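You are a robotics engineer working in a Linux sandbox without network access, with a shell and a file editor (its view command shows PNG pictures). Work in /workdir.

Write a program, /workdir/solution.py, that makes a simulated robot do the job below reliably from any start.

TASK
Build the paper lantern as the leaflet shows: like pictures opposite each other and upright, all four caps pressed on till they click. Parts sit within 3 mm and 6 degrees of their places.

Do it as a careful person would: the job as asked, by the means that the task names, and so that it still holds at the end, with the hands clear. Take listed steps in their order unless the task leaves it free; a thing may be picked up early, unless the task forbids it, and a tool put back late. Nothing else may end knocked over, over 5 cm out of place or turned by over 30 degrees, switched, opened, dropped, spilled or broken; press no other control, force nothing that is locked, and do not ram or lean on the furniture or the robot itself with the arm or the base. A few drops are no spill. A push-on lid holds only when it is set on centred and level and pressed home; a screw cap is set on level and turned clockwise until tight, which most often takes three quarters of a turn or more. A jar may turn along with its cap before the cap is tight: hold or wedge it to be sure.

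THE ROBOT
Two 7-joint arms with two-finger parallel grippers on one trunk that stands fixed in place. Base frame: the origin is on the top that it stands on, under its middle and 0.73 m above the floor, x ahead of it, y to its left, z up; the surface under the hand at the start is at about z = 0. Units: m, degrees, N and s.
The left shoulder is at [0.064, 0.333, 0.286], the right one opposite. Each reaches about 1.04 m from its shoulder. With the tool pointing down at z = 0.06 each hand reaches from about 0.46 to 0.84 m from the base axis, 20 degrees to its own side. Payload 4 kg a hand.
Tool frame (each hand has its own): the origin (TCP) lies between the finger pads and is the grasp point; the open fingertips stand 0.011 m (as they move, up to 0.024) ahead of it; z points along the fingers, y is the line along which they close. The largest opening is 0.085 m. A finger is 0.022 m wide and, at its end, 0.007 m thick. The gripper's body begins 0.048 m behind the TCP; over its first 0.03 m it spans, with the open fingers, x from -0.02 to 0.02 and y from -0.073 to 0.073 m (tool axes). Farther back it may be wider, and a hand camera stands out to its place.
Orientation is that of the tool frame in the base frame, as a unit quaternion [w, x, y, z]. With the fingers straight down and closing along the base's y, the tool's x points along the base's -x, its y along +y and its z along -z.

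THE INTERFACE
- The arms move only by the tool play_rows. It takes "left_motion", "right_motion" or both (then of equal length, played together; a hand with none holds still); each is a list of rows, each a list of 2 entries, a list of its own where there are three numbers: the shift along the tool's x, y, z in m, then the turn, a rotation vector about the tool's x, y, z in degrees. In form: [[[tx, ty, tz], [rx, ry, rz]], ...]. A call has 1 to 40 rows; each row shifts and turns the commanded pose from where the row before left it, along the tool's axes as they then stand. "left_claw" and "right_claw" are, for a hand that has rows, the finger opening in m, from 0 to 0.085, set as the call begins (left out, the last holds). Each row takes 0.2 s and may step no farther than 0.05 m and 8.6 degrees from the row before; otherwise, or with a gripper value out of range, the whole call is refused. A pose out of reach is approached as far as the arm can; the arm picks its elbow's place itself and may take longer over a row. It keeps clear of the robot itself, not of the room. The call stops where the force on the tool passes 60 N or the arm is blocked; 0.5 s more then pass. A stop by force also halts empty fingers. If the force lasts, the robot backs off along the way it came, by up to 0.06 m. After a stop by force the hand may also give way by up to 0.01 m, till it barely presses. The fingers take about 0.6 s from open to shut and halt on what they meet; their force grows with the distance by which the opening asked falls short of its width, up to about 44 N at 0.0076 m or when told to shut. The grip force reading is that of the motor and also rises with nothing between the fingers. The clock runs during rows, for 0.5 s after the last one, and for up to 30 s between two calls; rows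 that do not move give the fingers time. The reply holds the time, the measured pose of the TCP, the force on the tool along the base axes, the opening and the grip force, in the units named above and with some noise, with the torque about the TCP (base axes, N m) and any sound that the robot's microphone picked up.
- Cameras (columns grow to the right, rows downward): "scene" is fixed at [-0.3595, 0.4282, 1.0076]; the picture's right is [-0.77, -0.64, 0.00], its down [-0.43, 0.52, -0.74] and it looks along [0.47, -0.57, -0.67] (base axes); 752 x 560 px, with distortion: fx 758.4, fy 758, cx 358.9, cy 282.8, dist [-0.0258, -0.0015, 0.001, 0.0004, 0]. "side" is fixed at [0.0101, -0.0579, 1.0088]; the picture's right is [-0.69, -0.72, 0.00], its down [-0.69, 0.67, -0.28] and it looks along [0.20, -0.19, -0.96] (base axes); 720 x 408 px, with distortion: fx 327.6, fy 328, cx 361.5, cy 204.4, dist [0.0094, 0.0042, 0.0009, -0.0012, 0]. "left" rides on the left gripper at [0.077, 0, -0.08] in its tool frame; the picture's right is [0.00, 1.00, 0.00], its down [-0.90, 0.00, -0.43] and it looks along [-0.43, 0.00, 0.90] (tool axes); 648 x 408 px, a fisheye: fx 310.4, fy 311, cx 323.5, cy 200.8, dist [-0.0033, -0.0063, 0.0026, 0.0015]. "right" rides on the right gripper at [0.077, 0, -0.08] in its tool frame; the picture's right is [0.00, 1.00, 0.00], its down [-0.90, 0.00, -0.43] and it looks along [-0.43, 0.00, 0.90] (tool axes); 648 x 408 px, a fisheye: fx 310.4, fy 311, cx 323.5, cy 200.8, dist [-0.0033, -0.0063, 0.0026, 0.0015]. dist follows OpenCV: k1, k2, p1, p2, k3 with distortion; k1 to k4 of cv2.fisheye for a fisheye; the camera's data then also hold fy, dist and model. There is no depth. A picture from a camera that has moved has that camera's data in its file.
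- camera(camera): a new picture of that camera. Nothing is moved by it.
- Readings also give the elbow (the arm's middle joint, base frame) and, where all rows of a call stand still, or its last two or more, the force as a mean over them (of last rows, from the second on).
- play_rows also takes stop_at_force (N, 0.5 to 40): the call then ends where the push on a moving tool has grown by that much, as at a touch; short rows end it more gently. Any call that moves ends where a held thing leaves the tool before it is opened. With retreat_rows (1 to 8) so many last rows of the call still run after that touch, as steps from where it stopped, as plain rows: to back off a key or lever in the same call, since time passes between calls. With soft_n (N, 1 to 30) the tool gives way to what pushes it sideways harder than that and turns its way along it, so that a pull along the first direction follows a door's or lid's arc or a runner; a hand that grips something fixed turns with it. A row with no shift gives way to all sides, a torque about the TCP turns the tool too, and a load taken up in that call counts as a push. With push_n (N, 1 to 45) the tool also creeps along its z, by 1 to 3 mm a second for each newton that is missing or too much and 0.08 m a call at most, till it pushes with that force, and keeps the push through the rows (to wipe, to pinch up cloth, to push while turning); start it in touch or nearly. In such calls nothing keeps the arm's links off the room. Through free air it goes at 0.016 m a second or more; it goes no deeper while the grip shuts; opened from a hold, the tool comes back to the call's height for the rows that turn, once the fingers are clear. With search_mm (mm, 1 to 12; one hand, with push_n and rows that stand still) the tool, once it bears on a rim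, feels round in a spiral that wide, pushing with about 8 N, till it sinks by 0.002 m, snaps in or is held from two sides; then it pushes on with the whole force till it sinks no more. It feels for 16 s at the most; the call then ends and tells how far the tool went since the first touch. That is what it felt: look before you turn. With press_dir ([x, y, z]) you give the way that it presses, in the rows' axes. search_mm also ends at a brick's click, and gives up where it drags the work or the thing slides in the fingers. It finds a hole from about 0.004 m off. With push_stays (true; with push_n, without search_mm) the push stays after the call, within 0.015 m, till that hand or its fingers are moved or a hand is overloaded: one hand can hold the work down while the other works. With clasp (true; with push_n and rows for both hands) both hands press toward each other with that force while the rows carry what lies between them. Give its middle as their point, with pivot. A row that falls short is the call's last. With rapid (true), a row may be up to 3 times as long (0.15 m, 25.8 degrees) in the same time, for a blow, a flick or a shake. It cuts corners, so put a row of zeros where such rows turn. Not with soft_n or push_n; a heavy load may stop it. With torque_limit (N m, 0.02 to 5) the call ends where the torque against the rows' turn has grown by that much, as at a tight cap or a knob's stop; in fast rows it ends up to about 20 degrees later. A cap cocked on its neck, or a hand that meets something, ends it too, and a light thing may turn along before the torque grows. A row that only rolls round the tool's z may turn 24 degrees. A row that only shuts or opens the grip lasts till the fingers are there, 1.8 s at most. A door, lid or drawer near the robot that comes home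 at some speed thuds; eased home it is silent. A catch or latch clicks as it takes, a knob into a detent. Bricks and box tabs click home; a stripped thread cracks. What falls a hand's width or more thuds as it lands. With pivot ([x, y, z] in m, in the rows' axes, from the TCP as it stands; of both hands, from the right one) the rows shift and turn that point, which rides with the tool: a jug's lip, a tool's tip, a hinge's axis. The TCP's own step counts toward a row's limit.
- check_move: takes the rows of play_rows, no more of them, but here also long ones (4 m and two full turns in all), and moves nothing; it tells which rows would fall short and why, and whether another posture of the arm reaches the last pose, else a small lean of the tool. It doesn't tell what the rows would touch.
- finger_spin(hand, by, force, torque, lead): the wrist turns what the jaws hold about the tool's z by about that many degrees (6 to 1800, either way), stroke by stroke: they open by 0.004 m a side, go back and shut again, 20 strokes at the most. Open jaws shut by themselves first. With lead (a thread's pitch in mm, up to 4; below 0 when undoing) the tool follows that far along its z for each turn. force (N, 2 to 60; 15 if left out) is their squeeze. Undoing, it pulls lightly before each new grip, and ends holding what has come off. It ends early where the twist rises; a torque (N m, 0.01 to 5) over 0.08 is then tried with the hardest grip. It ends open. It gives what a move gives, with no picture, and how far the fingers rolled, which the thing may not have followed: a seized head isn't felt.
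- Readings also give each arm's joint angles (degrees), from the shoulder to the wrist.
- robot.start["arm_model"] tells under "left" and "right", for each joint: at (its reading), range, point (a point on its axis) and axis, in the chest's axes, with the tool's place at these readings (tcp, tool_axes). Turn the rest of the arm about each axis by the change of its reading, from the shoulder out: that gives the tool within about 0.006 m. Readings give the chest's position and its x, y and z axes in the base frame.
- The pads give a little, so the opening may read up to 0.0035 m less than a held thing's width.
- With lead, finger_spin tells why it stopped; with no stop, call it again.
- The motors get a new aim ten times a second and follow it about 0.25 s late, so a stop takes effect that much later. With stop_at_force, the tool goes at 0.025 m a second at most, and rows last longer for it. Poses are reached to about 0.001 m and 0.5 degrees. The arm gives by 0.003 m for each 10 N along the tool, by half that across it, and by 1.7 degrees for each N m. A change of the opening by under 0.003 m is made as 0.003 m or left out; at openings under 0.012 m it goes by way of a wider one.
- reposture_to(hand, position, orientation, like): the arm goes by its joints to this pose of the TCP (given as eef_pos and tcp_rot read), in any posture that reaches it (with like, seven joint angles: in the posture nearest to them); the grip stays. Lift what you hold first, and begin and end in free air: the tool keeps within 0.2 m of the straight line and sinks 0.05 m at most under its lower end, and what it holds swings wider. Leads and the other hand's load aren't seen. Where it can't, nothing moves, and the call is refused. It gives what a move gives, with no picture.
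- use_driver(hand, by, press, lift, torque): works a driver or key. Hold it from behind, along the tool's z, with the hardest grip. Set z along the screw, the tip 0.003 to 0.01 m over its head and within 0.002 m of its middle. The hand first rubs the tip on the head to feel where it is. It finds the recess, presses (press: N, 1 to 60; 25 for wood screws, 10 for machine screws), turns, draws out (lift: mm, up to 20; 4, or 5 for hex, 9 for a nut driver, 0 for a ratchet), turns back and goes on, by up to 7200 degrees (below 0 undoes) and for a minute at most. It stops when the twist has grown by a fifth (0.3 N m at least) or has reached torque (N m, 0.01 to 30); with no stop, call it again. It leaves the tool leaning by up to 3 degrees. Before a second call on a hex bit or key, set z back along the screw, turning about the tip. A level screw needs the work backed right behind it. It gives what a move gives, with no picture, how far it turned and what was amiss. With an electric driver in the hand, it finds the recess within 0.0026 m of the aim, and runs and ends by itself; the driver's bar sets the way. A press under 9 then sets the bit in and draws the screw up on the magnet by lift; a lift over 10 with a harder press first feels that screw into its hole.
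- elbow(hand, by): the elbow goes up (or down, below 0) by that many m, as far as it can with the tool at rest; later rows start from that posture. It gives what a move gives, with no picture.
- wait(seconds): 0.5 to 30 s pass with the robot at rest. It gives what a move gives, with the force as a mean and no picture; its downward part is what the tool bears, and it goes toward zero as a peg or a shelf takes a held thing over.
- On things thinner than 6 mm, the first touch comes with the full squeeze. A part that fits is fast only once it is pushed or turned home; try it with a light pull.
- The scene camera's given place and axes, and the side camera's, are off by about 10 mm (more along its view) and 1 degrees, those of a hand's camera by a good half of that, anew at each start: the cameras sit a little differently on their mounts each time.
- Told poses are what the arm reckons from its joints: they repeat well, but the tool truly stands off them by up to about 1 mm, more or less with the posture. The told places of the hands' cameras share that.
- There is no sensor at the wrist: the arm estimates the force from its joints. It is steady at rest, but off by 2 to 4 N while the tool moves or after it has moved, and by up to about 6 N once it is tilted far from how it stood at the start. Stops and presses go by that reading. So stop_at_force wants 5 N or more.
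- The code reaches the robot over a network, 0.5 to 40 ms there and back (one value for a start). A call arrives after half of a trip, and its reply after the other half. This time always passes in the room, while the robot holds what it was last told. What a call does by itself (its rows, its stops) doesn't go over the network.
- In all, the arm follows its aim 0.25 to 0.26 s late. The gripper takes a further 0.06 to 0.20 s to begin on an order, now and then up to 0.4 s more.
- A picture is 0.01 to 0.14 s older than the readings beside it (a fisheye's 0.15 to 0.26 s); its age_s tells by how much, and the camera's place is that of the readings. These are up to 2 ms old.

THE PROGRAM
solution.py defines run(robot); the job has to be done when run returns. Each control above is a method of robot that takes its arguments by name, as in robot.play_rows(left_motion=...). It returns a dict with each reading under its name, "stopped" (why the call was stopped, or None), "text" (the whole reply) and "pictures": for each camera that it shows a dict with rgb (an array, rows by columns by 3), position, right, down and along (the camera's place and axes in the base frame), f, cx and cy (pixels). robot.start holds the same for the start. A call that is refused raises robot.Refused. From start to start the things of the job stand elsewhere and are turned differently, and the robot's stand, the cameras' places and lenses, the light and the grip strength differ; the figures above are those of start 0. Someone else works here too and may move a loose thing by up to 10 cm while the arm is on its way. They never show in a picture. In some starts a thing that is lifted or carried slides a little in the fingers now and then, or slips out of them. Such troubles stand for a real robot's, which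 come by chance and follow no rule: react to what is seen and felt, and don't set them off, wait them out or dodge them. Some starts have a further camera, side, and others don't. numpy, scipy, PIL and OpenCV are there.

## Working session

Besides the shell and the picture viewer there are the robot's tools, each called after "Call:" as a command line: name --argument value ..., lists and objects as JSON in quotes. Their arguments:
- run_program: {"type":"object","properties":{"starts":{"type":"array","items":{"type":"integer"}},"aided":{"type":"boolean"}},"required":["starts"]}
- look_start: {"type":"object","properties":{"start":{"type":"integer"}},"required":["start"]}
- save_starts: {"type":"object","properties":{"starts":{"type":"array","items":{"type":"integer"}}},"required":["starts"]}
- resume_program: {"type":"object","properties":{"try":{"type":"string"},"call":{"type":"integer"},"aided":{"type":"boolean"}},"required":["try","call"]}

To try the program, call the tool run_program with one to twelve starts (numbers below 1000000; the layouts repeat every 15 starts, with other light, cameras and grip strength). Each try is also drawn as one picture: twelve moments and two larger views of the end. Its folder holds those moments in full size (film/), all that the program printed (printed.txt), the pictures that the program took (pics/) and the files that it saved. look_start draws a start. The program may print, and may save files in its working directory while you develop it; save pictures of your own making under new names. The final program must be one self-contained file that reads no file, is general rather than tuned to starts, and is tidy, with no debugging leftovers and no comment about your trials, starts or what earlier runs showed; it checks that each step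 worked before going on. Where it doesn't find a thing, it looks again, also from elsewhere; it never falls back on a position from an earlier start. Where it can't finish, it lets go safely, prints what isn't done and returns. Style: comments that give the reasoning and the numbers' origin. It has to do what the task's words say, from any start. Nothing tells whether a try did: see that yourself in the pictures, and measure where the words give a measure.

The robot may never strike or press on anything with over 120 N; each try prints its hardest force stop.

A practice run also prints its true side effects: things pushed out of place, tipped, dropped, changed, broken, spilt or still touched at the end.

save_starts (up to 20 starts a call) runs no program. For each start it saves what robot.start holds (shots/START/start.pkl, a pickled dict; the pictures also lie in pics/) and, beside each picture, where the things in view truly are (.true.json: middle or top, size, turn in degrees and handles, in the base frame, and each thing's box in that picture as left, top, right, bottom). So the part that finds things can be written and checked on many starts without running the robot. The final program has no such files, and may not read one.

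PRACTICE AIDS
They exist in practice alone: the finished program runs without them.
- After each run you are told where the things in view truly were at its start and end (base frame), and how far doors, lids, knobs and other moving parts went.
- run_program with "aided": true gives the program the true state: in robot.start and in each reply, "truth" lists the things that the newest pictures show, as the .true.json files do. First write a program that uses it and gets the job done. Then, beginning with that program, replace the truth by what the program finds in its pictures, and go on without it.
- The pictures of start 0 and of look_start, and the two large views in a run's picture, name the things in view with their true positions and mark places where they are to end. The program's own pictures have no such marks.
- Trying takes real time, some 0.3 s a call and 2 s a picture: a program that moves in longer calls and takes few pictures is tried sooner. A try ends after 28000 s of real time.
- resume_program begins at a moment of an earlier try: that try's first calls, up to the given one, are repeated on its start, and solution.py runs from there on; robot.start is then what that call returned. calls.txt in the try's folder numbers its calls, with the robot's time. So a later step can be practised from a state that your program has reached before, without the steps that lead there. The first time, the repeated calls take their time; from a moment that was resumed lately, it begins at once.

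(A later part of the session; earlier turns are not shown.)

```bash
cd /workdir && cat dev/exp12.py dev/bench_slide.py dev/common.py dev/drop.py dev/resume.py dev/exp4.py
```

```text
def _run(robot):
    cell = restored(robot, '034_start0', 147); lifter, stop = cell.hands
    cell.things = [t for t in cell.things if t.kind != 'panel' or t.host]
    def truth():
        T = robot.r.camera(camera='scene').get('truth')
        return [(x['centre'], x['yaw'], x['tilt']) for x in T if ('panel' in x['name'] and x['centre'][1] > 0.08)]
    def show(what): print(what, *[(np.round(place_of(h.tool) * 1000, 1), h.reading('contact_force')) for h in cell.hands], lifter.reading('opening'), truth())
    (c, yaw, _), = truth()
    G = on_table(c[0], c[1], -90 + wrap(yaw, 90)) @ shift(0.065)
    g = _GAP
    def L(theta, alpha, side=_SIDE, gamma=_GAMMA, out=0.0, up=0.0027):
        corner = -0.011 * np.sign(gamma)
        tip = place_of(G @ turn('y', theta) @ shift(-0.13 - out, 0, up))
        R = G @ turn('y', -alpha) @ turn('z', 90 * side) @ DOWN @ turn('y', gamma); R[:3, 3] = tip
        return R @ shift(-corner, -side * g / 2, -fingertips(g))
    S = G @ shift(0.004) @ turn('y', -2) @ turn('z', 180) @ DOWN @ turn('x', _SLEAN) @ shift(0.011, -0.005 * np.sign(_SLEAN), -fingertips(0))
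    print('slack', lifter.arm.slack(lifter.arm.solve(np.array([L(0, 8), L(60, 20), L(96, -30)]))), stop.arm.slack(stop.arm.solve(S)))
    first = L(0, 8, out=0.006)
    lifter.go(shift(0, 0.1, 0.15) @ first, g)
    stop.reposture(stop.raised(40, stop.arm.solve(S)[6]))
    stop.travel(shift(z=0.04) @ S, 0); stop.settle(shift(z=0.005) @ S); stop.creep(shift(z=-0.006) @ S, 3); show('stop down')
    print(lifter.can_follow([shift(z=0.04) @ first, first]))
    lifter.straight(shift(z=0.04) @ first); lifter.settle(shift(z=0.003) @ first); lifter.creep(shift(z=-0.008) @ first, 3); show('lifter down')
    print('sunk', lifter.tool[2, 3] - first[2, 3])
    first = shift(z=lifter.tool[2, 3] - first[2, 3] + 0.0015) @ first
    lifter.settle(first); show('raised')
    ahead = G[:3, 0]
    lifter.play([STILL] * 12, push_n=_PUSH, press_dir=(ahead @ lifter.tool[:3, :3]).tolist()); lifter.play([STILL] * 3); show('touched')
    off = place_of(lifter.tool) - place_of(L(0, 8)); print('off', off * 1000)
    G = shift(*off) @ G
    alpha = lambda t: np.interp(t, (0, 30, 66, 96), (8, _BACK, _BACK, -_FORE))
    def arc(t0, t1):
        ts = np.linspace(t0, t1, int((t1 - t0) / (1.5 if t0 < 60 else 0.7)) + 1)
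        strut = (G @ turn('y', (t0 + t1) / 2))[:3, 0] @ L((t0 + t1) / 2, alpha((t0 + t1) / 2))[:3, :3]
        lifter.play(rows_through([L(t, alpha(t)) for t in ts]), push_n=_PUSH, press_dir=strut.tolist())
        show((t1, np.round(carry(inverse(G @ turn('y', t1)) @ lifter.tool @ inverse(L(t1, alpha(t1))) @ G @ turn('y', t1), [(-0.13, 0, 0.0027)])[0] * 1000, 1)))
    for t0 in range(0, 66, 11): arc(t0, t0 + 11)
    stop.straight(shift(*(0.02 * ahead + (0, 0, 0.005))) @ stop.tool, 0.005); stop.straight(shift(*(0.05 * ahead + (0, 0, 0.1))) @ stop.tool); stop.straight(shift(*(0.15 * ahead + (0, 0, 0.15))) @ stop.tool); show('stop gone')
    for t0 in range(66, 96, 10): arc(t0, t0 + 10)
    for n in range(4):
        lifter.play(rows_through([lifter.tool, shift(z=0.002) @ lifter.tool]) + [STILL] * 2); show('up')
    lifter.straight(lifter.tool @ shift(0, -_SIDE * -0.0, 0.018), 0.004); show('in')
    lifter.steady_look()
import sys; sys.path.insert(0,'dev')
from common import *
def stage(s,k):
    c=laid_out(s); b=c.base
    for kind in('candle','post'):
        for t,seat in zip(c.all(kind),b.seats[kind]): t.pose,t.seat=seat.pose,seat
    P=c.all('panel')
    for t,n in zip(P[:k],(0,2,1)): t.seat=b.seats['panel'][n]; t.pose=t.seat.pose
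    return c,P[k]
def fall(c,p,rng):
    a,b=p.place.copy(),c.base.place
    others=[t for t in c.things if t is not p]
    while True:
        xy=(a+(b-a)*rng.uniform(0.1,0.9))[:2]+rng.normal(0,0.07,2)
        G=on_table(*xy,rng.uniform(0,360))@shift(0.065); best=None
        skin=p.skin(0.01)
        # rest on one edge, tilted just enough to clear what is under it
        for h in QUARTERS:
            mid=shift(-0.065)@turn('z',h); e=mid@shift(-0.052 if h%180 else -0.065)
            face=np.array([(x,-0.0027,z) for x in np.linspace(-.052,.052,12) for z in np.linspace(0,.13,14)]); face=np.r_[face,face*(1,-1,1)]
            for t in range(0,26):
                pose=G@e@turn('y',-t)@inverse(e)@tilted(0)
                if gaps_to(others,carry(pose,face),0,table=False).min()>0:
                    if best is None or t<best[0]: best=(t,pose)
                    break
        if best is None: continue
        p.pose,p.seat,p.strayed=best[1],None,True
        pts=carry(p.pose,face); pts=pts[np.argsort(gaps_to(others,pts,0,table=False))[0]]
        B=np.vstack([np.c_[np.linspace(h.arm.foot,h.arm.shoulder,9),np.full(9,0.06)] for h in c.hands]+[[[0,0,0,0.06]]])
        if (length(carry(p.pose,face)[:,None]-B[:,:3])-B[:,3]).min()>0: return best[0]
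if __name__=='__main__':
    rng=np.random.default_rng(int(sys.argv[1])); res=[]
    for s in range(15):
        row=[]
        for n in range(int(sys.argv[2])):
            c,p=stage(s,n%4); t=fall(c,p,rng); t0=time.time()
            rooms=[h.room([p],planning=True) for h in c.hands]
            if t==0 and any(ways_to_raise(c.hands,rooms,lying(p),0.002)): r='here'
            else:
                x=next_slide(c.hands,p,c.table); r='NONE' if x is None else '%.2f/%d'%x[1:]
            res.append(r); row.append('t%d %s %.0fs'%(t,r,time.time()-t0))
        print(s,' | '.join(row),flush=True)
    print('here',res.count('here'),'none',res.count('NONE'),'of',len(res))
import sys,pickle,json,glob,time,os; sys.path.insert(0,'/workdir'); sys.path.insert(0,'/workdir/dev')
from solution import *
from mont import mont
np.set_printoptions(precision=3,suppress=True,linewidth=200)
NAMES={'lantern base':'base','battery candle':'candle','grooved post':'post','toadstool panel':'panel','fir panel':'panel','crown frame':'crown','post cap':'cap','panel rack':'panel rack','paper lantern leaflet':'leaflet'}
def truth_things(L,racks=True):
    T=[]
    for t in L:
        k=NAMES.get(t['name'])
        if not k: continue
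        c=t['centre']; th=Thing(k,on_table(c[0],c[1],t['yaw'],c[2]-t['size'][2]/2 if k in('post','panel') or c[2]>0.04 and k!='leaflet' else 0))
        if k=='panel': th.picture=t['name'].split()[0]
        T.append(th)
    P=[t for t in T if t.kind=='post']
    if racks and len(P)==4:
        xy=np.array([p.place[:2] for p in P]); d=np.linalg.svd(xy-xy.mean(0))[2][0]
        T.append(Thing('post rack',on_table(*xy.mean(0),np.degrees(np.arctan2(d[1],d[0])))))
    return T
def seat_up(T):
    for t in T:
        R=[r for r in T if r.kind==t.kind+' rack']
        if R: t.seat=Seat(R[0],inverse(R[0].pose)@t.pose,SEATS[R[0].kind][t.kind][1])
    return T
def layout(s):
    seen={}
    files=[f for ss in range(s%15,60,15) for f in glob.glob(f'/workdir/shots/{ss}/pics/*.true.json')]
    L=[t for f in files for t in json.load(open(f))['things']]
    for f in glob.glob('/workdir/dev/extra_truth/%d_*.json'%(s%15)): L+=json.load(open(f))
    for t in L:
        if not any(k[0]==t['name'] and np.linalg.norm(np.array(k[1])-t['centre'])<0.01 for k in seen): seen[(t['name'],tuple(t['centre']))]=t
    return truth_things(list(seen.values()))
def draw(view,things,scale=2,im=None,col=(255,0,255)):
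    if im is None: im=cv2.resize(view.rgb,None,fx=scale,fy=scale,interpolation=cv2.INTER_CUBIC)[:,:,::-1].copy()
    for th in things:
        for s in th.solids:
            P=carry(th.pose,s.points); eye=place_of(view.pose); d=unit(P.mean(0)-eye); a=unit(np.cross(d,[0.3,0.5,0.8])); b=np.cross(d,a)
            r=P-eye; z=r@d
            if z.min()<=0.001: continue
            h=ConvexHull(np.c_[r@a/z,r@b/z]).vertices
            for i,j in zip(h,np.roll(h,1)):
                uv=view.pixels(np.linspace(P[i],P[j],8)); cv2.polylines(im,[np.int32(((uv+.5)*scale-.5)*16)],False,col,1,cv2.LINE_AA,4)
    return im
_m=pickle.load(open('/workdir/shots/0/start.pkl','rb'))
ARMS={k:Arm(_m['arm_model'][k],np.array(_m['chest position'])) for k in('left','right')}
class FakeHand:
    def __init__(s): s.mount=np.eye(4); s.doubt=0.007
def tool_of(st,h):
    w,x,y,z=st[h+'_tcp_rot']; T=shift(*st[h+'_eef_pos']); T[:3,:3]=Rotation.from_quat([x,y,z,w]).as_matrix(); return T
def mkview(d,hands):
    h=d['cam']; st=d['state']; B=[]
    for k,a in ARMS.items():
        hb=hand_balls(st[k+'_opening']); p,r=a.balls(np.array(st[k+'_joint angles'])*a.signs,hb); p[:len(hb)]=carry(tool_of(st,k),hb[:,:3])
        B+=[np.c_[p,r],np.c_[np.linspace(a.foot,a.shoulder,8),np.full(8,0.05)]]
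    for a,b,r in Room.MAST: B.append(np.c_[np.linspace(a,b,25),np.full(25,r)])
    return View(d,hands[h],np.vstack(B))
def classim(v):
    C={'table':(255,128,0),'brown':(0,0,255),'orange':(0,200,255),'wood':(0,255,0),'white':(255,0,255)}
    im=sum(v.colour(k)[...,None]/255*np.array(c) for k,c in C.items())
    return np.uint8(np.clip(im,0,255)*(0.3+0.7*v.clear[...,None]/255))
def full_layout(s):
    T=layout(s)
    if not any(t.kind=='panel rack' for t in T):
        P=[t for t in T if t.kind=='panel']; c=np.mean([p.place for p in P],0); T.append(Thing('panel rack',on_table(c[0],c[1],yaw_of(P[0].pose))))
    return seat_up(T)
PARK={'left':np.array([70,5,0,75,0,100,0.]),'right':np.array([-70,5,0,75,0,100,0.])}

class PlanHand:
    def __init__(s,side,T): s.side=side; s.arm=ARMS[side]; s.T=T; s.held=None; s.avoids=lambda t:False
    def room(s,without=(),planning=True):
        o='left' if s.side=='right' else 'right'; P={'left':np.array([75,5,0,75,0,100,0.]),'right':np.array([-75,5,0,75,0,100,0.])}
        return Room(s.arm,[t for t in s.T if t not in without],ARMS[o],P[o])
def load(run):
    d=pickle.load(open(f'/workdir/runs/{run}/shots.pkl','rb'))
    F=sorted([f for f in os.listdir(f'/workdir/runs/{run}/pics') if f.endswith('.png') and not f.startswith('000')],key=lambda f:int(f.split('_')[0]))
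    d['shots']=[s for s in d['shots'] if s['cam']!='scene']; F=[f for f in F if 'scene' not in f and 'side' not in f]; F=F[len(F)-len(d['shots']):]
    for s,f in zip(d['shots'],F): s['run']=run; s['file']='pics/'+f; assert s['cam'] in f,(s['n'],f)
    return {s['n']:s for s in d['shots'] if s['cam'] in('left','right')}
def shot(s):
    H={k:FakeHand() for k in('left','right')}
    for k,m in zip(H,s['mounts']): H[k].mount=m.copy(); H[k].doubt=0.003
    d=dict(s); d['rgb']=cv2.imread(f"/workdir/runs/{s['run']}/{s['file']}")[:,:,::-1].copy()
    T=[]
    for k,p,pic,host in s['things']: t=Thing(k,p.copy()); t.picture=pic; T.append(t)
    for t,x in zip(T,s['things']):
        if x[3] is not None: t.seat=Seat(T[x[3]],inverse(T[x[3]].pose)@t.pose,0.014)
    return mkview(d,H),T
def dots(view,group,things,im,scale=2):
    p,n,c=outline(view,group,things)
    if len(p):
        off,st=edges(view,p,n,c,3); met=((st>0.2)&(np.abs(off)<1.3)).any(1)
        for uv,m in zip(view.pixels(p),met): cv2.circle(im,tuple(np.int32((uv+.5)*scale-.5).tolist()),1,(0,255,0) if m else (0,0,255),-1)
    return im
def cell_at(s):
    """A Cell with the model and readings of a saved shot; its robot cannot move."""
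    class R: pass
    r=R(); r.start=dict(_m); r.start.update(s['state']); r.Refused=RuntimeError
    c=Cell(r); v,T=shot(s); c.things=T
    for h,m,k in zip(c.hands,s['mounts'],s['held']):
        h.mount=m.copy(); h.doubt=0.003
        if k is not None: h.held=T[k]; h.grip=inverse(T[k].pose)@h.tool
    for t in T:
        if t.host is not None: t.seat=c.seat_of(t) or t.seat
        t.strayed=t.pose[2,2]<0.95
    g=np.array([(x,y) for x in np.arange(0.1,0.6,0.02) for y in np.arange(-0.6,0.6,0.02)]); c.spots=g[np.argsort(length(g-(0.4,0)))]
    return c
def views_of(S,ns,c):
    H={h.side:h for h in c.hands}; V=[]
    for n in ns:
        d=dict(S[n]); d['rgb']=cv2.imread(f"/workdir/runs/{d['run']}/{d['file']}")[:,:,::-1].copy(); V.append(mkview(d,H))
    return V
def table_of(S):
    ns=list(S); first=[n for n in ns if S[n]['tag'].endswith('fetch')]; c=cell_at(S[max(n for n in ns if n<first[0])])
    return Map(views_of(S,ns[:20],c),c.things,(0.3,0),1.1,0.01).table()
def plain_views(run,lo,hi,c):
    """Views of a run without trace: the arm is reckoned from the camera's pose."""
    V=[]
    for f in sorted(glob.glob(f'/workdir/runs/{run}/pics/*.json'),key=lambda f:int(os.path.basename(f).split('_')[0])):
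        n,side=os.path.basename(f)[:-5].split('_')[:2]
        if lo<=int(n)<=hi and side in('left','right'):
            d=json.load(open(f)); d['rgb']=cv2.imread(f[:-5]+'.png')[:,:,::-1].copy(); h=[h for h in c.hands if h.side==side][0]
            cam=shift(*d['position']); cam[:3,:3]=np.array([d['right'],d['down'],d['along']]).T
            rel=shift(0.077,0,-0.08); a=np.radians(25.5); rel[:3,:3]=np.array([[0,1,0],[-np.cos(a),0,-np.sin(a)],[-np.sin(a),0,np.cos(a)]]).T
            tool=cam@inverse(rel); B=[]
            for x in c.hands:
                hb=hand_balls(0.085); p,r=x.arm.balls(x.arm.solve(tool) if x is h else x.parked,hb); B+=[np.c_[p,r],np.c_[np.linspace(x.arm.foot,x.arm.shoulder,8),np.full(8,0.05)]]
            for a,b,r in Room.MAST: B.append(np.c_[np.linspace(a,b,25),np.full(25,r)])
            v=View(d,h,np.vstack(B)); v.n=int(n); V.append(v)
    return V
def laid_out(s):
    """The cell of a layout as it was known at the first fetch."""
    r,n,pose,half=pickle.load(open('/workdir/dev/lay/lay%d.pkl'%s,'rb')); c=cell_at(load(r)[n])
    c.table=Thing('table',pose,solids=[block((*(2*half[:2]),FILM),(0,0,-FILM),'table')]); c.border=[border_of(c.table,*c.all('leaflet'))]
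    return c


# ===== development: let parts fall on purpose =====
import zlib as _zl
_DROP = {'rng': None, 'count': 0}
_play = Hand.play
def _dropping(self, rows, opening=None, **guards):
    if _DROP['rng'] is None:
        _DROP['rng'] = np.random.default_rng(_zl.crc32(str(self.cell.robot.start['left_joint angles']).encode() + self.cell.robot.start['pictures']['scene']['rgb'].tobytes()[:5000]))
    names = [_sys._getframe(i).f_code.co_name for i in (1, 2, 3)]
    if self.held is not None and names == ['travel', 'go', 'deliver'] and not self.held.strayed and _DROP['count'] < _MOST:
        kind = self.held.kind
        if _DROP['rng'].uniform() < _CHANCE.get(kind, 0):
            k = int(_DROP['rng'].uniform(0.05, 0.9) * len(rows)); _DROP['count'] += 1
            _play(self, rows[:k]) if k else None
            print('NOTE dropping', kind, 'at', place_of(self.tool), 'call', _LOG['spy'].n)
            try: return _play(self, rows[k:k + 3] + [STILL] * 2, HANDLING[kind].width + 0.008)
            finally:
                _LOG['spy'].r.wait(seconds=2)
                print('NOTE lies', [(x['centre'], x['tilt']) for x in _LOG['spy'].r.camera(camera='scene').get('truth') or [] if _NAMES[kind] in x['name'] and 'rack' not in x['name'] and not any(length(t.middle - x['centre']) < 0.008 for t in self.cell.all(kind))])
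    return _play(self, rows, opening, **guards)
Hand.play = _dropping


# ===== development: go on from a saved model =====
def restored(robot, run, n):
    shots = _pk.load(open('/workdir/runs/%s/shots.pkl' % run, 'rb'))['shots']
    s = [x for x in shots if x['n'] <= n and x['cam'] != 'scene'][-1]
    start = dict(_pk.load(open('/workdir/shots/0/start.pkl', 'rb'))); start.update(robot.start); robot.start = start
    c = Cell(robot); c.readings = robot.last = robot.wait(seconds=0.5); T = []
    for k, p, pic, host in s['things']: t = Thing(k, p.copy()); t.picture = pic; T.append(t)
    c.things = T
    for t, x in zip(T, s['things']):
        if x[3] is not None: t.seat = Seat(T[x[3]], inverse(T[x[3]].pose) @ t.pose, 0.014); t.seat = c.seat_of(t) or t.seat
        t.strayed = t.pose[2, 2] < 0.95
    for h, m in zip(c.hands, s['mounts']): h.mount = m.copy(); h.doubt = 0.003
    g = np.array([(x, y) for x in np.arange(0.1, 0.6, 0.02) for y in np.arange(-0.6, 0.6, 0.02)]); c.spots = g[np.argsort(length(g - (0.4, 0)))]
    return c
def _truth(name, far=0.02):
    return [(x['centre'], x['yaw'], x['tilt']) for x in _LOG['spy'].r.camera(camera='scene').get('truth') if name in x['name'] and x['tilt'] > 3]


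def _run(robot):
    cell = restored(robot, '030_start1002', 875)
    cell.table = Thing('table', on_table(0.408, -0.233, 45), solids=[block((0.742, 1.4, FILM), (0, 0, 0), 'table')]); cell.border = [border_of(cell.table)]
    for t in cell.things:
        if t.host is cell.base: cell.take_seat(t); t.built_in = t.kind != 'cap'
    b = Builder(cell)
    for cap in [c for c in cell.all('cap') if c.host is cell.base][:-1]: cap.built_in = True; b.clicked.append(cap)
    print([(t.kind, t.place, t.built_in) for t in cell.all('cap')])
    print(b.build())
```

```bash
cd /workdir && cat src/30_vision.py
```

```text
# ----------------------------------------------------------------------------------------- seeing

# Every picture sets its own exposure and white balance, so colours are taken relative to the blue
# table in the same picture, as logarithms: lightness, warmth (red over blue) and greenness.
# Each range is (starts, full, full, ends) and was read off pictures under many lights.
ANY = (-99, -98, 98, 99)
COLOURS = {
    'table': ((-1.6, -1.2, 0.3, 0.5), (-0.45, -0.3, 0.18, 0.32), (-0.12, -0.07, 0.07, 0.12)),
    'brown': ((-99, -98, -0.45, -0.25), (0.3, 0.48, 0.92, 1.06), (-0.25, -0.18, 0.0, 0.04)),
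    'hole': ((-99, -98, -1.35, -1.0), ANY, ANY),
    'orange': ((-1.8, -1.4, 0.05, 0.25), (0.88, 1.04, 1.6, 1.9), (-0.16, -0.1, 0.03, 0.08)),
    'wood': ((-1.2, -0.7, 98, 99), (0.3, 0.45, 1.1, 1.3), (-0.045, -0.01, 0.16, 0.22)),
    'white': ((-0.35, 0.05, 98, 99), (0.18, 0.3, 0.62, 0.74), (-0.12, -0.07, 0.08, 0.13)),
    'toadstool': ((-2.5, -2.0, 0.1, 0.4), (0.9, 1.15, 98, 99), (-99, -98, -0.25, -0.13)),
    'flame': ((-1.5, -1.0, 98, 99), (0.7, 1.0, 98, 99), ANY),
    'fir': ((-2.8, -2.3, -0.1, 0.2), (-0.4, -0.2, 0.7, 0.9), (0.12, 0.22, 98, 99)),
}
SHADING = (0.03, 0.08)      # change of brightness from pixel to pixel that is above the grain, and that is an edge
COARSE = 4          # masks are worked out on every fourth pixel


def sample(image, pixels):
    """Values of an image at fractional pixels (rows, columns, 2). Masks are kept in bytes and read 0 to 1."""
    values = cv2.remap(image, pixels.astype(np.float32), None, cv2.INTER_LINEAR, borderMode=cv2.BORDER_CONSTANT)
    return values / np.float32(255) if image.dtype == np.uint8 else values


class View:
    """One picture of a hand's fisheye camera.

    told is where the arm reckons the camera to be; the hand's mount error comes on top of that.
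    robot_balls are the parts of the robot that may stand in the picture.
    """

    def __init__(self, picture, hand, robot_balls):
        self.hand, self.robot_balls, self.rgb = hand, robot_balls, picture['rgb']
        self.told = shift(*picture['position'])
        self.told[:3, :3] = Rotation.from_matrix(
            np.array([picture['right'], picture['down'], picture['along']]).T).as_matrix()
        self.focus = np.array([picture['f'], picture['fy']])
        self.centre = np.array([picture['cx'], picture['cy']])
        self.bend = np.r_[np.array(picture['dist'])[::-1], 1]
        rows, columns = self.rgb.shape[:2]
        self.grid = np.stack(np.meshgrid(np.arange(0, columns, COARSE), np.arange(0, rows, COARSE)), -1) + 1.5
        self.grid_local = np.float32(self.rays(self.grid).reshape(-1, 3) @ self.pose[:3, :3])
        self.clear = self.not_robot()
        smooth = cv2.GaussianBlur(self.rgb.astype(np.float32), (0, 0), 0.7) + 4      # 4 tames the grain in the dark
        blue = np.where(self.clear > 127, smooth[..., 2] - smooth[..., 0], 0)
        table = blue > max(0.6 * np.percentile(blue, 98), 6)
        self.useful = table.mean() > 0.015
        self.image = smooth / (np.median(smooth[table], 0) if self.useful else np.float32((110, 136, 154)))
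        self.masks = {}

    @property
    def pose(self):
        return self.told @ self.hand.mount

    @property
    def eye(self):
        return place_of(self.pose)

    def pixels(self, points):
        local = (points - self.eye) @ self.pose[:3, :3]
        side = np.hypot(local[..., 0], local[..., 1]) + 1e-12
        angle = np.minimum(np.arctan2(side, local[..., 2]), 1.5)
        return local[..., :2] * (angle * np.polyval(self.bend, angle ** 2) / side)[..., None] * self.focus + self.centre

    def rays(self, pixels):
        flat = (pixels - self.centre) / self.focus
        angle = bent = length(flat)
        for _ in range(4):
            angle = bent / np.polyval(self.bend, angle ** 2)
        local = np.concatenate([unit(flat) * np.sin(angle)[..., None], np.cos(angle)[..., None]], -1)
        return local @ self.pose[:3, :3].T

    @property
    def grid_rays(self):
        return self.grid_local @ np.float32(self.pose[:3, :3].T)

    def enlarge(self, coarse):
        mask = cv2.resize(np.uint8(coarse.reshape(self.grid.shape[:2]) * 255), None, fx=COARSE, fy=COARSE)
        return mask[:len(self.rgb), :self.rgb.shape[1]]

    def not_robot(self):
        """Mask of where the picture shows the room: not the robot, and not the black rim round the lens."""
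        toward = self.robot_balls[:, :3] - self.eye
        reach = (toward ** 2).sum(1) - (self.robot_balls[:, 3] + self.hand.doubt) ** 2
        hidden = (self.grid_rays @ np.float32(toward[reach > 0]).T > np.sqrt(reach[reach > 0])).any(-1)
        return self.enlarge(~hidden & (length(self.grid - self.centre).ravel() < 0.97 * self.centre[0]))

    def colour(self, name):
        """Mask of the pixels that have a colour, or one of a tuple of colours."""
        if isinstance(name, tuple) and name not in self.masks:
            self.masks[name] = np.max([self.colour(one) for one in name], 0)
        if name not in self.masks:
            red, green, blue = np.moveaxis(np.log(self.image), -1, 0)
            features = (red + green + blue) / 3, red - blue, green - (red + blue) / 2
            mask = np.prod([np.interp(f, span, (0, 1, 1, 0)) for f, span in zip(features, COLOURS[name])], 0)
            if name == 'brown':         # its shaded sides are too dark to show much hue
                mask = np.maximum(mask, np.interp(features[0], (-1.6, -1.2), (1, 0))
                                  * np.interp(features[1], (0.2, 0.35), (0, 1)))
            self.masks[name] = np.uint8(mask * 255)
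        return self.masks[name]

    def unexplained(self, things, table=None):
        """Mask of where the picture shows neither the robot nor one of these things, nor what is off the table."""
        shown = cast(self.eye, self.grid_rays, things)[1] < 0
        if table is not None:
            shown &= cast(self.eye, self.grid_rays, [table])[1] >= 0
        return np.minimum(self.clear, cv2.erode(self.enlarge(shown), np.ones((5, 5))))

    def sees(self, points, things):
        """Whether points on the surface of these things are in sight."""
        toward = points - self.eye
        free = cast(self.eye, unit(toward), things)[0] > length(toward) - 0.002
        return free & (sample(self.clear, self.pixels(points)[None])[0] > 0.9)


def pieces_of(things):
    return [(thing, solid) for thing in things for solid in thing.solids]


def cast(eye, rays, things):
    """For each ray: how far off the first solid is, and its number in pieces_of (-1 for none)."""
    depth, first = np.full(len(rays), np.inf), np.full(len(rays), -1)
    for number, (thing, solid) in enumerate(pieces_of(things)):
        toward = place_of(thing.pose @ solid.frame) - eye
        reach = toward @ toward - solid.half @ solid.half
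        near = np.flatnonzero(rays @ toward > (np.sqrt(reach) if reach > 0 else -np.inf))
        if len(near):
            normals = solid.faces[:, :3] @ thing.pose[:3, :3].T
            outside = normals @ (eye - thing.place) + solid.faces[:, 3]
            closing = rays[near] @ normals.T
            crossing = -outside / np.where(closing == 0, 1e-12, closing)
            enters = np.where(closing < 0, crossing, -np.inf).max(1)
            leaves = np.where(closing >= 0, crossing, np.inf).min(1)
            hit = (0 < enters) & (enters < np.minimum(leaves, depth[near]))
            depth[near[hit]], first[near[hit]] = enters[hit], number
    return depth, first


def outline(view, group, things, spacing=3.0):
    """Points on the outlines of a group of things where the picture should change colour.

    Gives the points, the outward normals in the picture and the colours within and without. A cap that
    has strayed may lie on the crown or the base, from which only its shading sets it off.
    """
    pieces, eye = pieces_of(things), view.eye
    points, normals, numbers = [], [], []
    for number, (thing, solid) in enumerate(pieces):
        if thing not in group or solid.colour == 'flame':
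            continue
        corners = carry(thing.pose, solid.points)
        ahead = unit(unit(corners - eye).mean(0))
        depth = (corners - eye) @ ahead
        if depth.min() < 0.005:
            continue
        across = unit(np.cross(ahead, view.pose[:3, 0]))
        flat = (corners - eye) @ np.array([np.cross(across, ahead), across]).T / depth[:, None]
        ring = corners[ConvexHull(flat, qhull_options='QJ').vertices]
        sides = np.roll(ring, -1, 0) - ring
        marks = np.r_[0, np.cumsum(length(view.pixels(ring + sides) - view.pixels(ring)) + 1e-9)]
        at = np.interp(np.arange(spacing / 2, marks[-1], spacing), marks, np.arange(len(marks)))
        side = at.astype(int)
        along = ring[side] + sides[side] * (at - side)[:, None]
        tangent = unit(view.pixels(along + 1e-4 * unit(sides[side])) - view.pixels(along))
        points.append(along)
        normals.append(np.c_[tangent[:, 1], -tangent[:, 0]])
        numbers.append(np.full(len(along), number))
    if not points:
        return np.zeros((0, 3)), np.zeros((0, 2)), np.zeros((2, 0), str)
    points, normals, numbers = np.vstack(points), np.vstack(normals), np.concatenate(numbers)
    probes = view.pixels(points) + normals * np.array([-0.7, 1.0, 3.0])[:, None, None]
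    depth, first = (a.reshape(3, -1) for a in cast(eye, view.rays(probes).reshape(-1, 3), things))
    colours = np.array([solid.colour for _, solid in pieces] + ['table'])
    distance = length(points - eye)
    shown = (first[0] == numbers) & (depth[1:] > distance - 0.004).all(0) & (sample(view.clear, probes) > 0.9).all(0)
    owners = np.array([thing for thing, _ in pieces] + [None])
    shaded = np.array([thing.kind == 'cap' and thing.strayed for thing, _ in pieces])[numbers]
    shown &= ((colours[first[1:]] != colours[numbers]) | shaded & (owners[first[1:]] != owners[numbers])).all(0)
    return points[shown], normals[shown], colours[np.array([numbers, first[2]])[:, shown]]


def edges(view, points, normals, colours, reach):
    """Across each outline point: offsets in pixels, and how much each looks like the edge.

    An edge is a peak of the colour gradient at which the colour within gives way to the one without.
    """
    steps = np.arange(-reach - 3, reach + 3.1, 0.5)
    lines = view.pixels(points)[:, None] + steps[:, None] * normals[:, None]
    profile, (own, other) = sample(view.image, lines), np.zeros((2,) + lines.shape[:2])
    for masks, names in zip((own, other), colours):
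        for name in np.unique(names):
            masks[names == name] = sample(view.colour(name), lines[names == name])
    slope = length(np.roll(profile, -1, 1) - np.roll(profile, 1, 1))
    before, after = np.roll(slope, 1, 1), np.roll(slope, -1, 1)
    peak = (slope > before) & (slope >= after)
    offsets = steps + 0.25 * (before - after) / np.where(peak, before + after - 2 * slope, -1)

    def within(mask):
        return np.maximum(np.roll(mask, 3, 1), np.roll(mask, 5, 1))

    change = within(own - other) - np.minimum(np.roll(own - other, -3, 1), np.roll(own - other, -5, 1))
    strength = np.clip(change, 0, 1) * (0.35 + 0.65 * within(own)) * slope / (slope + 0.05)
    shading = np.interp(slope / (length(profile) + 0.1), SHADING, (0, 0.6)) * within(own)
    strength = peak * np.where(np.equal(*colours)[:, None], shading, strength)
    return offsets[:, 6:-6], (strength * (sample(view.clear, lines) > 0.9))[:, 6:-6]


def filling(views, group, things):
    """Of the pixels in which a group of things should show, the share that has their colours, and their number."""
    owners, right, total = np.array([thing for thing, _ in pieces_of(things)]), 0.0, 0.0
    for view in views:
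        near = np.flatnonzero(cast(view.eye, view.grid_rays, group)[1] >= 0)
        shown = owners[cast(view.eye, view.grid_rays[near], things)[1]]
        for thing in set(group) & set(shown):
            pixels = view.grid.reshape(1, -1, 2)[:, near[shown == thing]]
            clear = sample(view.clear, pixels)
            right, total = right + (clear * sample(view.colour(thing.shades), pixels)).sum(), total + clear.sum()
    return right / max(total, 1), total * COARSE ** 2


def sensitivity(view, points, normals, frame):
    """Pixels that each point moves along its normal per shift and turn (radians) of a frame."""
    here = view.pixels(points)
    push = np.stack([((view.pixels(points + 1e-5 * axis) - here) * normals).sum(1) / 1e-5
                     for axis in frame[:3, :3].T], 1)
    return np.c_[push, np.cross(carry(inverse(frame), points), push)]


# How far things may be off, along and about the axes of a frame.
FLAT = (0.01, 0.01, 0, 0, 0, 6)         # on the table
FREE = (0.01, 0.01, 0.01, 8, 8, 8)      # lying on other things
STEADY = (0.002, 0.002, 0, 0, 0, 1)     # on the table, and seen before
MOUNT = (0.006, 0.006, 0.01, 1, 1, 1)   # a hand's camera, by the robot's description
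BLUR = 0.5      # pixels by which an edge may seem to lie too far out or in
WORTH = 0.3     # of one outline point, against an error of one pixel: neighbours share their errors
FEW = 6         # so many outline points tell as much as no evidence
SPECK = 400     # so few pixels of a thing tell nothing about it


class Guess:
    """Things that move together and may be off by spread; the frame's axes are the table's unless given.

    A fit leaves here how many points of their outline are in sight, and the share that met an edge.
    """

    def __init__(self, things, spread=FLAT, frame=None):
        self.things, self.spread = things, spread
        self.local = inverse(things[0].pose) @ (shift(*things[0].middle) if frame is None else frame)
        self.points, self.share = 0, 0.0

    @property
    def frame(self):
        return self.things[0].pose @ self.local


def fit(views, guesses, things, reach=8, hands=()):
    """Moves the guessed things until their outlines lie on the edges in the pictures.

    Edges are sought within reach pixels. The mounts of the cameras of hands are fitted too, and so
    is the width that blur adds to each outline, which would else pass for nearness.
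    Gives the first guess back.
    """
    spreads = np.array([guess.spread for guess in guesses] + [MOUNT] * len(hands), float)
    spreads = np.c_[spreads[:, :3], np.radians(spreads[:, 3:]), np.full(len(spreads), BLUR)]
    total = np.zeros(spreads.shape)
    for reach in (reach, max(3, reach // 2), 3):
        found = []
        for view, (number, guess) in itertools.product(views, enumerate(guesses)):
            points, normals, colours = outline(view, guess.things, things)
            if len(points):
                moves = np.zeros((len(points),) + spreads.shape)
                moves[:, number, :6], moves[:, number, 6] = sensitivity(view, points, normals, guess.frame), 1
                if view.hand in hands:
                    moves[:, len(guesses) + hands.index(view.hand), :6] = -sensitivity(view, points, normals, view.pose)
                found.append(((moves * spreads).reshape(len(points), -1), *edges(view, points, normals, colours, reach),
                              np.full(len(points), number)))
        if not found:
            return guesses[0]
        moves, offsets, strength, numbers = (np.concatenate(column) for column in zip(*found))
        step, each = np.zeros(spreads.size), np.arange(len(moves))
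        for width in np.repeat(np.geomspace(reach / 1.5, 0.7, 6), 2):
            weights = strength / (1 + ((offsets - (moves @ step)[:, None]) / width) ** 2) ** 2
            best = weights.argmax(1)
            weight = weights[each, best] * WORTH
            step = np.linalg.solve(moves.T @ (moves * weight[:, None]) + np.eye(len(step)),
                                   moves.T @ (weight * offsets[each, best]) - total.ravel())
        total[:, :6] += step.reshape(spreads.shape)[:, :6]
        changes = step.reshape(spreads.shape) * spreads
        for guess, change in zip(guesses, changes):
            move_group(guess.things, guess.frame @ nudge(change) @ inverse(guess.local))
        for hand, change in zip(hands, changes[len(guesses):]):
            hand.mount = hand.mount @ nudge(change)
    met = ((strength > 0.2) & (np.abs(offsets - (moves @ step)[:, None]) < 1.3)).any(1)
    for number, guess in enumerate(guesses):
        guess.points = (numbers == number).sum()
        guess.share = met[numbers == number].sum() / max(1, guess.points)
    return guesses[0]


def agreement(views, guess, things):
    """How well a fitted guess agrees with the pictures, from 0 to 1.

    A thing in its true place reaches 0.55 or more. Where little of its outline stands out, its
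    colour has to speak alone.
    """
    share = (guess.share * guess.points + 0.8 * FEW) / (guess.points + FEW)
    return share * filling(views, guess.things, things)[0]


def best_fit(views, group, things, ways, frame=None, bonus=0.1, enough=0.8):
    """Fits a group in several ways, keeps the best and gives its agreement.

    A way is a start pose for the group's first thing, a spread and a reach. The first way is the
    likeliest: it is kept if it agrees well enough, or unless another agrees better by bonus.
    """
    results = []
    for start, spread, reach in ways:
        move_group(group, start)
        guess = fit(views, [Guess(group, spread, frame)], things, reach)
        results.append((agreement(views, guess, things), group[0].pose))
        if results[0][0] > enough:
            break
    score, pose = max(results, key=lambda result: result[0] + bonus * (result is results[0]))
    move_group(group, pose)
    return score


class Map:
    """Pictures laid onto level planes, to search for things whose place is not known."""

    def __init__(self, views, known, middle, radius, cell=0.004, table=None):
        self.views, self.cell, self.layers = [view for view in views if view.useful], cell, {}
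        self.open = [view.unexplained(known, table) for view in self.views]
        steps = np.arange(-radius, radius + cell / 2, cell)
        self.places = np.stack(np.meshgrid(middle[0] + steps, middle[1] + steps), -1)

    def layer(self, colour, height):
        """Share of the views that show this colour at each cell; near views count more."""
        if (colour, height) not in self.layers:
            points = np.dstack([self.places, np.full(self.places.shape[:2], height)])
            seen, total = (0.02 if colour == 'table' else 0.0), 0.025        # hidden cells are most likely table
            for view, mask in zip(self.views, self.open):
                pixels = view.pixels(points)
                weight = sample(mask, pixels) * (0.4 / length(points - view.eye)) ** 3
                seen, total = seen + weight * sample(view.colour(colour), pixels), total + weight
            self.layers[colour, height] = (np.zeros(points.shape[:2]) + seen / total).astype(np.float32)
        return self.layers[colour, height]

    def table(self):
        """The table as a thing: the smallest rectangle round the largest patch that was seen to have its colour."""
        _, patches, sizes, _ = cv2.connectedComponentsWithStats(np.uint8(self.layer(('table',), 0.0) > 0.7))
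        patch = self.places[patches == 1 + sizes[1:, cv2.CC_STAT_AREA].argmax()]
        middle, size, yaw = cv2.minAreaRect(np.float32(patch))
        return Thing('table', on_table(*middle, yaw), solids=[block((*size, FILM), (0, 0, -FILM), 'table')])

    def bare_spots(self):
        """Places with only table within 0.07 m, those nearest to the middle of the map first."""
        size = 2 * round(0.07 / self.cell) + 1
        spots = self.places[cv2.blur(self.layer('table', 0.0), (size, size)) > 0.7]
        return spots[np.argsort(length(spots - self.places.mean((0, 1))))]

    def candidates(self, group, count):
        """Best poses for a group of things that is modelled at the origin, with their scores.

        A cut through a solid has the solid's colour from every side, so cuts at a few heights
        make the pattern; a band of table round it tells a thing from a part of a larger one.
        """
        pieces = [(thing, solid) for thing, solid in pieces_of(group) if solid.colour != 'flame' and not solid.mark]
        corners = [carry(thing.pose, solid.points) for thing, solid in pieces]
        size = int(length(np.vstack(corners)[:, :2]).max() / self.cell) + 8
        fine = np.stack(np.meshgrid(*[(np.arange(-3 * size - 1, 3 * size + 2)) * self.cell / 3] * 2), -1)
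        cuts = {}
        for colour in {solid.colour for _, solid in pieces}:
            heights = np.concatenate([c[:, 2] for c, (_, solid) in zip(corners, pieces) if solid.colour == colour])
            for share in (0.3, 0.8) if np.ptp(heights) > 0.04 else (0.7,):
                height = round(heights.min() + share * np.ptp(heights), 3)
                points = np.dstack([fine, np.full(fine.shape[:2], height)])
                cuts[colour, height] = np.any([solid.holds(carry(inverse(thing.pose), points))
                                               for thing, solid in pieces if solid.colour == colour], 0)
        footprint = np.zeros(fine.shape[:2], np.uint8)
        for c in corners:
            if c[:, 2].min() < 0.005:
                cv2.fillConvexPoly(footprint, cv2.convexHull(np.int32(c[:, :2] * 3 / self.cell + 3 * size + 1.5)), 1)
        away = cv2.distanceTransform(1 - footprint, cv2.DIST_L2, 5) / 3
        cuts['table', 0.0] = (away > 1.5) & (away < 5)
        yaws = np.arange(0, PERIODS.get(group[0].kind, 1), np.degrees(1.5 / size))
        best, best_yaw = np.zeros(self.places.shape[:2]), np.zeros(self.places.shape[:2])
        for yaw in yaws:
            spin, score = cv2.getRotationMatrix2D((3 * size + 1,) * 2, -yaw, 1), 1
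            for key, cut in cuts.items():
                pattern = cv2.resize(cv2.warpAffine(np.float32(cut), spin, cut.shape), (2 * size + 1,) * 2,
                                     interpolation=cv2.INTER_AREA)
                match = cv2.matchTemplate(np.pad(self.layer(*key), size), pattern / pattern.sum(), cv2.TM_CCORR)
                score = score * np.maximum(match, 0) ** (2 if key[0] == 'table' else 1)
            best_yaw[score > best] = yaw
            best = np.maximum(best, score)
        found = []
        for _ in range(count):
            at = np.unravel_index(best.argmax(), best.shape)
            found.append((on_table(*self.places[at], best_yaw[at]), best[at] ** (1 / len(cuts))))
            best[length(self.places - self.places[at]) < max(0.018, 0.3 * size * self.cell)] = 0
        return found

    def landings(self, thing, things, top, count=3):
        """Likeliest poses of a thing that fell, on the table or on other things, below the height top.

        Chance poses are let down and scored by the colour that they take in, less that round them.
        Every other one passes through the model to the table, or it would hardly find a tight place.
        The best of each attitude are varied by less and less; colour alone can't tell which is right.
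        """
        chance, core, cell = np.random.default_rng(0), thing.core(), self.cell
        hull = np.vstack([solid.points[::1 + 2 * solid.round] for solid in thing.solids] + [core])
        halo = core[chance.integers(len(core), size=800)] + 0.02 * unit(chance.normal(size=(800, 3)))
        halo = halo[gaps_to([Thing(thing.kind, np.eye(4))], halo, 0, table=False) > 0.008][:len(core)]
        shades = tuple(shade for shade in thing.shades if shade != 'hole')
        volume = np.dstack([self.layer(shades, height) for height in np.arange(cell / 2, top, cell)])
        eye = np.r_[self.places.mean((0, 1)), 50.0]
        downward = unit(np.c_[self.places.reshape(-1, 2), np.zeros(volume[..., 0].size)] - eye)
        ground = np.maximum(0, eye[2] + cast(eye, downward, things)[0] * downward[:, 2]).reshape(volume.shape[:2])

        def cells(points):
            at = np.int32((points - np.r_[self.places[0, 0] - cell / 2, 0]) / cell)[..., (1, 0, 2)]
            return tuple(np.moveaxis(np.clip(at, 0, np.array(volume.shape) - 1), -1, 0))

        def rate(turns, places, borne):
            points = (np.vstack([hull, halo]) - core.mean(0)) @ np.swapaxes(turns.as_matrix(), 1, 2)
            points[..., :2] += places[:, None]
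            heights = (borne[:, None] * ground[cells(points)[:2]] - points[..., 2])[:, :len(hull)].max(1)
            points[..., 2] += heights[:, None]
            shown = volume[cells(points[:, len(hull) - len(core):])]
            return heights, shown[:, :len(core)].mean(1) - 0.5 * shown[:, len(core):].mean(1)

        volume *= np.arange(cell / 2, top, cell) > ground[..., None]
        found = []
        for _ in range(count):
            weights = cv2.blur(volume.max(2), (3, 3)).clip(0).ravel().astype(float) ** 6 + 1e-12
            seeds = self.places.reshape(-1, 2)[chance.choice(weights.size, 3000, p=weights / weights.sum())]
            turns = Rotation.from_quat(chance.normal(size=(len(seeds), 4)))
            turns = Rotation.from_matrix([flattened(m) if n % 3 else m for n, m in enumerate(turns.as_matrix())])
            places = seeds - turns.apply(core[chance.integers(len(core), size=len(seeds))] - core.mean(0))[:, :2]
            borne, best = np.arange(len(seeds)) % 2, None
            for spread in (0, *np.geomspace(1, 0.15, 6)):
                if spread:
                    parents = np.concatenate(best).repeat(30)
                    noise = chance.normal(size=(len(parents), 5)) * (0.008, 0.008, 0.1, 0.1, 0.2) * spread
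                    noise[::30] = 0
                    turns = Rotation.from_rotvec(noise[:, 2:]) * turns[parents]
                    places, borne = places[parents] + noise[:, :2], borne[parents]
                heights, scores = rate(turns, places, borne)
                order = np.argsort(-scores)
                attitudes = (np.abs(turns.as_matrix()[:, 2]).argmax(1) + 3 * borne)[order]
                best = [order[attitudes == attitude][:15] for attitude in dict.fromkeys(attitudes)]
            middles = []
            for n, *_ in best:
                middle = np.r_[places[n], heights[n]]
                if scores[n] >= 0.7 * scores.max() and all(length(middle - other) > 0.015 for other in middles):
                    middles.append(middle)
                    found.append(nudge(np.r_[middle, turns[n].as_rotvec()]) @ shift(*-core.mean(0)))
            volume[length(self.places - places[order[0]]) < 0.6 * np.ptp(core, axis=0).max() + 0.01] = 0
        return found
```

```bash
cd /workdir && cat dev/trace.py dev/falls.py; ls runs | tr '\n' ' '
```

```text
# ===== development tracing =====
import pickle as _pk, time as _tm, sys as _sys
np.set_printoptions(precision=3, suppress=True, linewidth=220)
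_LOG = {'shots': [], 'truth': None, 't0': _tm.time(), 'log': open('log.txt', 'w')}
def _wrap(cls, name, after):
    f = getattr(cls, name)
    def g(*a, **k):
        r = f(*a, **k); after(r, *a, **k); return r
    setattr(cls, name, g)
class _Spy:
    def __init__(s, r): s.r = r; s.start = r.start; s.Refused = r.Refused; s.n = 0; s.last = r.start
    def __getattr__(s, name):
        def f(**k):
            s.n += 1
            try: r = getattr(s.r, name)(**k)
            except s.r.Refused as e: print('  REFUSED', name, e); raise
            if r.get('truth'): _LOG['truth'] = r['truth']
            if name == 'camera':
                d = dict(r['pictures'][k['camera']]); cell = _LOG.get('cell')
                d.update(cam=k['camera'], truth=r.get('truth'), n=s.n, state={a: b for a, b in s.last.items() if a not in ('pictures', 'truth', 'text')},
                         tag='/'.join(_sys._getframe(i).f_code.co_name for i in (3, 4)),
                         things=[(t.kind, t.pose.copy(), t.picture, cell.things.index(t.host) if t.host in cell.things else None) for t in cell.things], mounts=[h.mount.copy() for h in cell.hands],
                         held=[None if h.held is None else cell.things.index(h.held) for h in cell.hands])
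                d.pop('rgb'); d['file'] = 'pics/%03d_%s.png' % (s.n, k['camera']); _LOG['shots'].append(d)
            elif name == 'check_move':
                if 'every row is in reach' not in r['text']: print('  [%d] CHECK' % s.n, r['text'][:420].replace('\n', ' | '), 'joints', s.last[list(k)[0].split('_')[0] + '_joint angles'])
            else:
                s.last = r
                h = k.get('hand') or list(k)[0].split('_')[0]
                if h in ('left', 'right'):
                    rows = k.get(h + '_motion') or []; tot = np.sum([x[0] for x in rows], 0) * 1e3 if rows else ''
                    T = next(x for x in _LOG['cell'].hands if x.side == h); _LOG['cell'].readings = r
                    print(s.n, '%.1f' % r['time_s'], h[0], '<'.join(_sys._getframe(i).f_code.co_name for i in range(3, 8) if _sys._getframe(i).f_code.co_name[0] != '<' and _sys._getframe(i).f_code.co_name != 'play'), len(rows), np.round(tot, 1) if rows else '', k.get(h + '_claw', ''), '->', r[h + '_eef_pos'], 'lean %.1f yaw %.1f' % (lean_of(T.tool), yaw_of(T.tool)),
                          'F', r[h + '_contact_force'], 'op', r[h + '_opening'], r[h + '_grasp_force'], 'q', np.round(r[h + '_joint angles']).astype(int).tolist(), r['stopped'] or '', file=_LOG['log'])
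                ex = [l[:110] for l in r['text'].split('\n') if not l.startswith(('left_', 'right_', 'chest', 'time_s', 'stopped', 'head pan')) and 'joints allow a turn' not in l]
                if r['stopped'] or ex:
                    h = k.get('hand') or list(k)[0].split('_')[0]
                    print('  [%d] t=%.1f %s' % (s.n, r['time_s'], name), (r['stopped'] or '')[:60], ex, r[h + '_eef_pos'], 'F', r[h + '_contact_force'], r[h + '_opening'], r[h + '_grasp_force'])
            return r
        return f
_wrap(Cell, '__init__', lambda r, s, robot: _LOG.update(cell=s))
_NAMES = {'base': 'base', 'candle': 'candle', 'post': 'grooved', 'panel': ' panel', 'crown': 'crown', 'cap': 'cap', 'leaflet': 'leaflet', 'panel rack': 'panel rack'}
def _vs(t):
    L = [x for x in _LOG['truth'] or [] if _NAMES.get(t.kind, '?') in x['name']]
    if not L: return ''
    x = min(L, key=lambda x: length(np.array(x['centre']) - t.middle))
    per = {'base': 90, 'crown': 90, 'post': 360, 'leaflet': 360, 'cap': 1, 'candle': 1}.get(t.kind, 180)
    return 'err %s %.1f t%s %s' % (((t.middle - x['centre']) * 1e3).round(1), wrap(yaw_of(t.pose) - x['yaw'], per), x['tilt'], x['name'].split()[0] if t.kind == 'panel' else '')
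_best_fit = best_fit
def best_fit(views, group, things, ways, *a, **k):
    old = group[0].middle, group[0].pose
    r = _best_fit(views, group, things, ways, *a, **k)
    who = _sys._getframe(1).f_code.co_name
    if who in ('verify', 'try_at'):
        f = _sys._getframe(2)
        while f.f_code.co_name[0] == '<': f = f.f_back
        who = f.f_code.co_name
    print('    [%d] %s %s(%d) %.2f by %s %.1f %s' % (_LOG['spy'].n, who, group[0].kind, len(group), r, ((group[0].middle - old[0]) * 1e3).round(1), apart(old[1], group[0].pose)[1], _vs(group[0])))
    return r
_choose = Builder.choose
def _chosen(*a, **k):
    t = _tm.process_time(); m = _choose(*a, **k)
    if m: print('MOVE [%d] t=%.0f %s %s %s to %s cost %.0f lean %.0f/%.0f cpu %.1f' % (_LOG['spy'].n, _LOG['spy'].last['time_s'], m.hand.side, m.thing.kind, m.thing.place, m.seat.host.kind if m.seat.host else place_of(m.goal), m.cost, lean_of(m.thing.pose @ m.grip), lean_of(m.goal @ m.grip), _tm.process_time() - t))
    return m
Builder.choose = _chosen
def _after_cal(r, s, views):
    for h in s.hands: m = step_between(np.eye(4), h.mount); print('  mount', h.side, m[:3] * 1e3, np.degrees(m[3:]))
_wrap(Cell, 'calibrate', _after_cal)
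_run = run
def run(robot):
    _LOG['spy'] = _Spy(robot)
    try: _run(_LOG['spy'])
    finally:
        _LOG['log'].close(); _pk.dump(dict(shots=_LOG['shots'], truth=_LOG['truth']), open('shots.pkl', 'wb'))
        for x in _LOG['spy'].r.camera(camera='scene').get('truth') or []:
            print('END', x['name'], x['centre'], x['yaw'], x['tilt'])
        print('real time %.0f s, cpu %.0f s' % (_tm.time() - _LOG['t0'], _tm.process_time())); print(' ' * 3000)
"""Collect every review in which a part was lost, with its truth."""
import sys; sys.path.insert(0,'dev')
from common import *
CNT={'post':4,'panel':4,'cap':4,'crown':1,'candle':1}
out=[]
for d in sorted(glob.glob('runs/0[2-9]*/shots.pkl')):
    run=d.split('/')[1]
    try: S=load(run)
    except Exception as e: print(run,'skip',repr(e)[:50]); continue
    ns=list(S); i=0
    tags=[S[n]['tag'] for n in ns]
    first=[n for n in ns if S[n]['tag'].endswith('fetch')]
    if not first: continue
    prev=set()
    for i,n in enumerate(ns):
        kinds=[t[0] for t in S[n]['things']]
        miss={k for k in CNT if kinds.count(k)<CNT[k]} if n>first[0] and all(r in kinds for r in('base','post rack','panel rack')) else set()
        for k in miss-prev:
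            grp=[m for m in ns[i:i+3] if [t[0] for t in S[m]['things']].count(k)<CNT[k]]
            if len(grp)<2: continue
            old=[Thing(*t[:2]) for t in S[ns[i-1]]['things'] if t[0]==k]; now=[Thing(*t[:2]) for t in S[n]['things'] if t[0]==k]
            last=[t for t in old if not any(length(t.place-o.place)<0.005 for o in now)]
            L={tuple(x['centre']):x for m in grp[-1:] for x in S[m]['truth'] or [] if NAMES.get(x['name'])==k and not any(length(o.middle-x['centre'])<0.012 for o in now)}
            if len(L)==1 and last:
                x=list(L.values())[0]; out.append((run,grp,k,last[0].pose,x)); print(run,grp,k,x['centre'],x['tilt'])
        prev=miss
pickle.dump(out,open('dev/falls.pkl','wb'))
002_start9 003_start9 004_start13 005_start13 006_start13 007_start13 008_start28 009_start103 009_start118 009_start13 009_start133 009_start43 009_start58 009_start73 009_start88 010_start13 011_start0 011_start3 012_start0 014_start13 014_start4 015_start11 015_start3 016_start3 017_start15 017_start16 017_start17 017_start19 017_start20 017_start21 017_start22 017_start23 017_start24 017_start25 017_start27 017_start29 018_start3 019_start16 019_start19 019_start22 019_start23 019_start25 020_start31 020_start32 020_start34 020_start35 020_start37 020_start40 021_start30 021_start33 021_start36 021_start38 021_start39 021_start41 021_start42 021_start44 022_start45 022_start46 022_start47 022_start48 022_start49 022_start50 022_start51 022_start52 023_start32 023_start37 023_start45 023_start46 023_start48 023_start50 023_start51 023_start52 024_start3 025_start3 026_start60 026_start61 026_start62 026_start63 026_start64 026_start65 026_start66 026_start67 027_start3 028_start1000 028_start1001 028_start1002 028_start1003 028_start1004 028_start1005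 028_start1006 028_start1007 029_start1001 029_start1002 029_start1005 029_start1006 030_start1001 030_start1002 030_start51 030_start60 030_start62 030_start64 030_start65 030_start67 031_start1002 032_start2000 032_start2001 032_start2002 032_start2003 032_start2004 032_start2005 032_start2006 032_start2007 033_start3 034_start0 035_start0 036_start0 037_start0 038_start0 039_start2008 039_start2009 039_start2010 039_start2011 039_start2012 039_start2013 039_start2018 039_start2020 040_start0 041_start0 042_start0 043_start0 044_start0 045_start0 046_start0 047_start0 048_start1008 048_start1009 048_start1010 048_start1011 048_start1012 048_start1013 048_start1014 048_start1015 049_start1008 049_start1009 049_start1014 050_start1009 051_start1009 052_start1009 053_start2014 053_start2015 053_start2016 053_start2017 053_start2019 053_start2021 053_start2022 053_start2025 054_start0 055_start0 056_start0 
```

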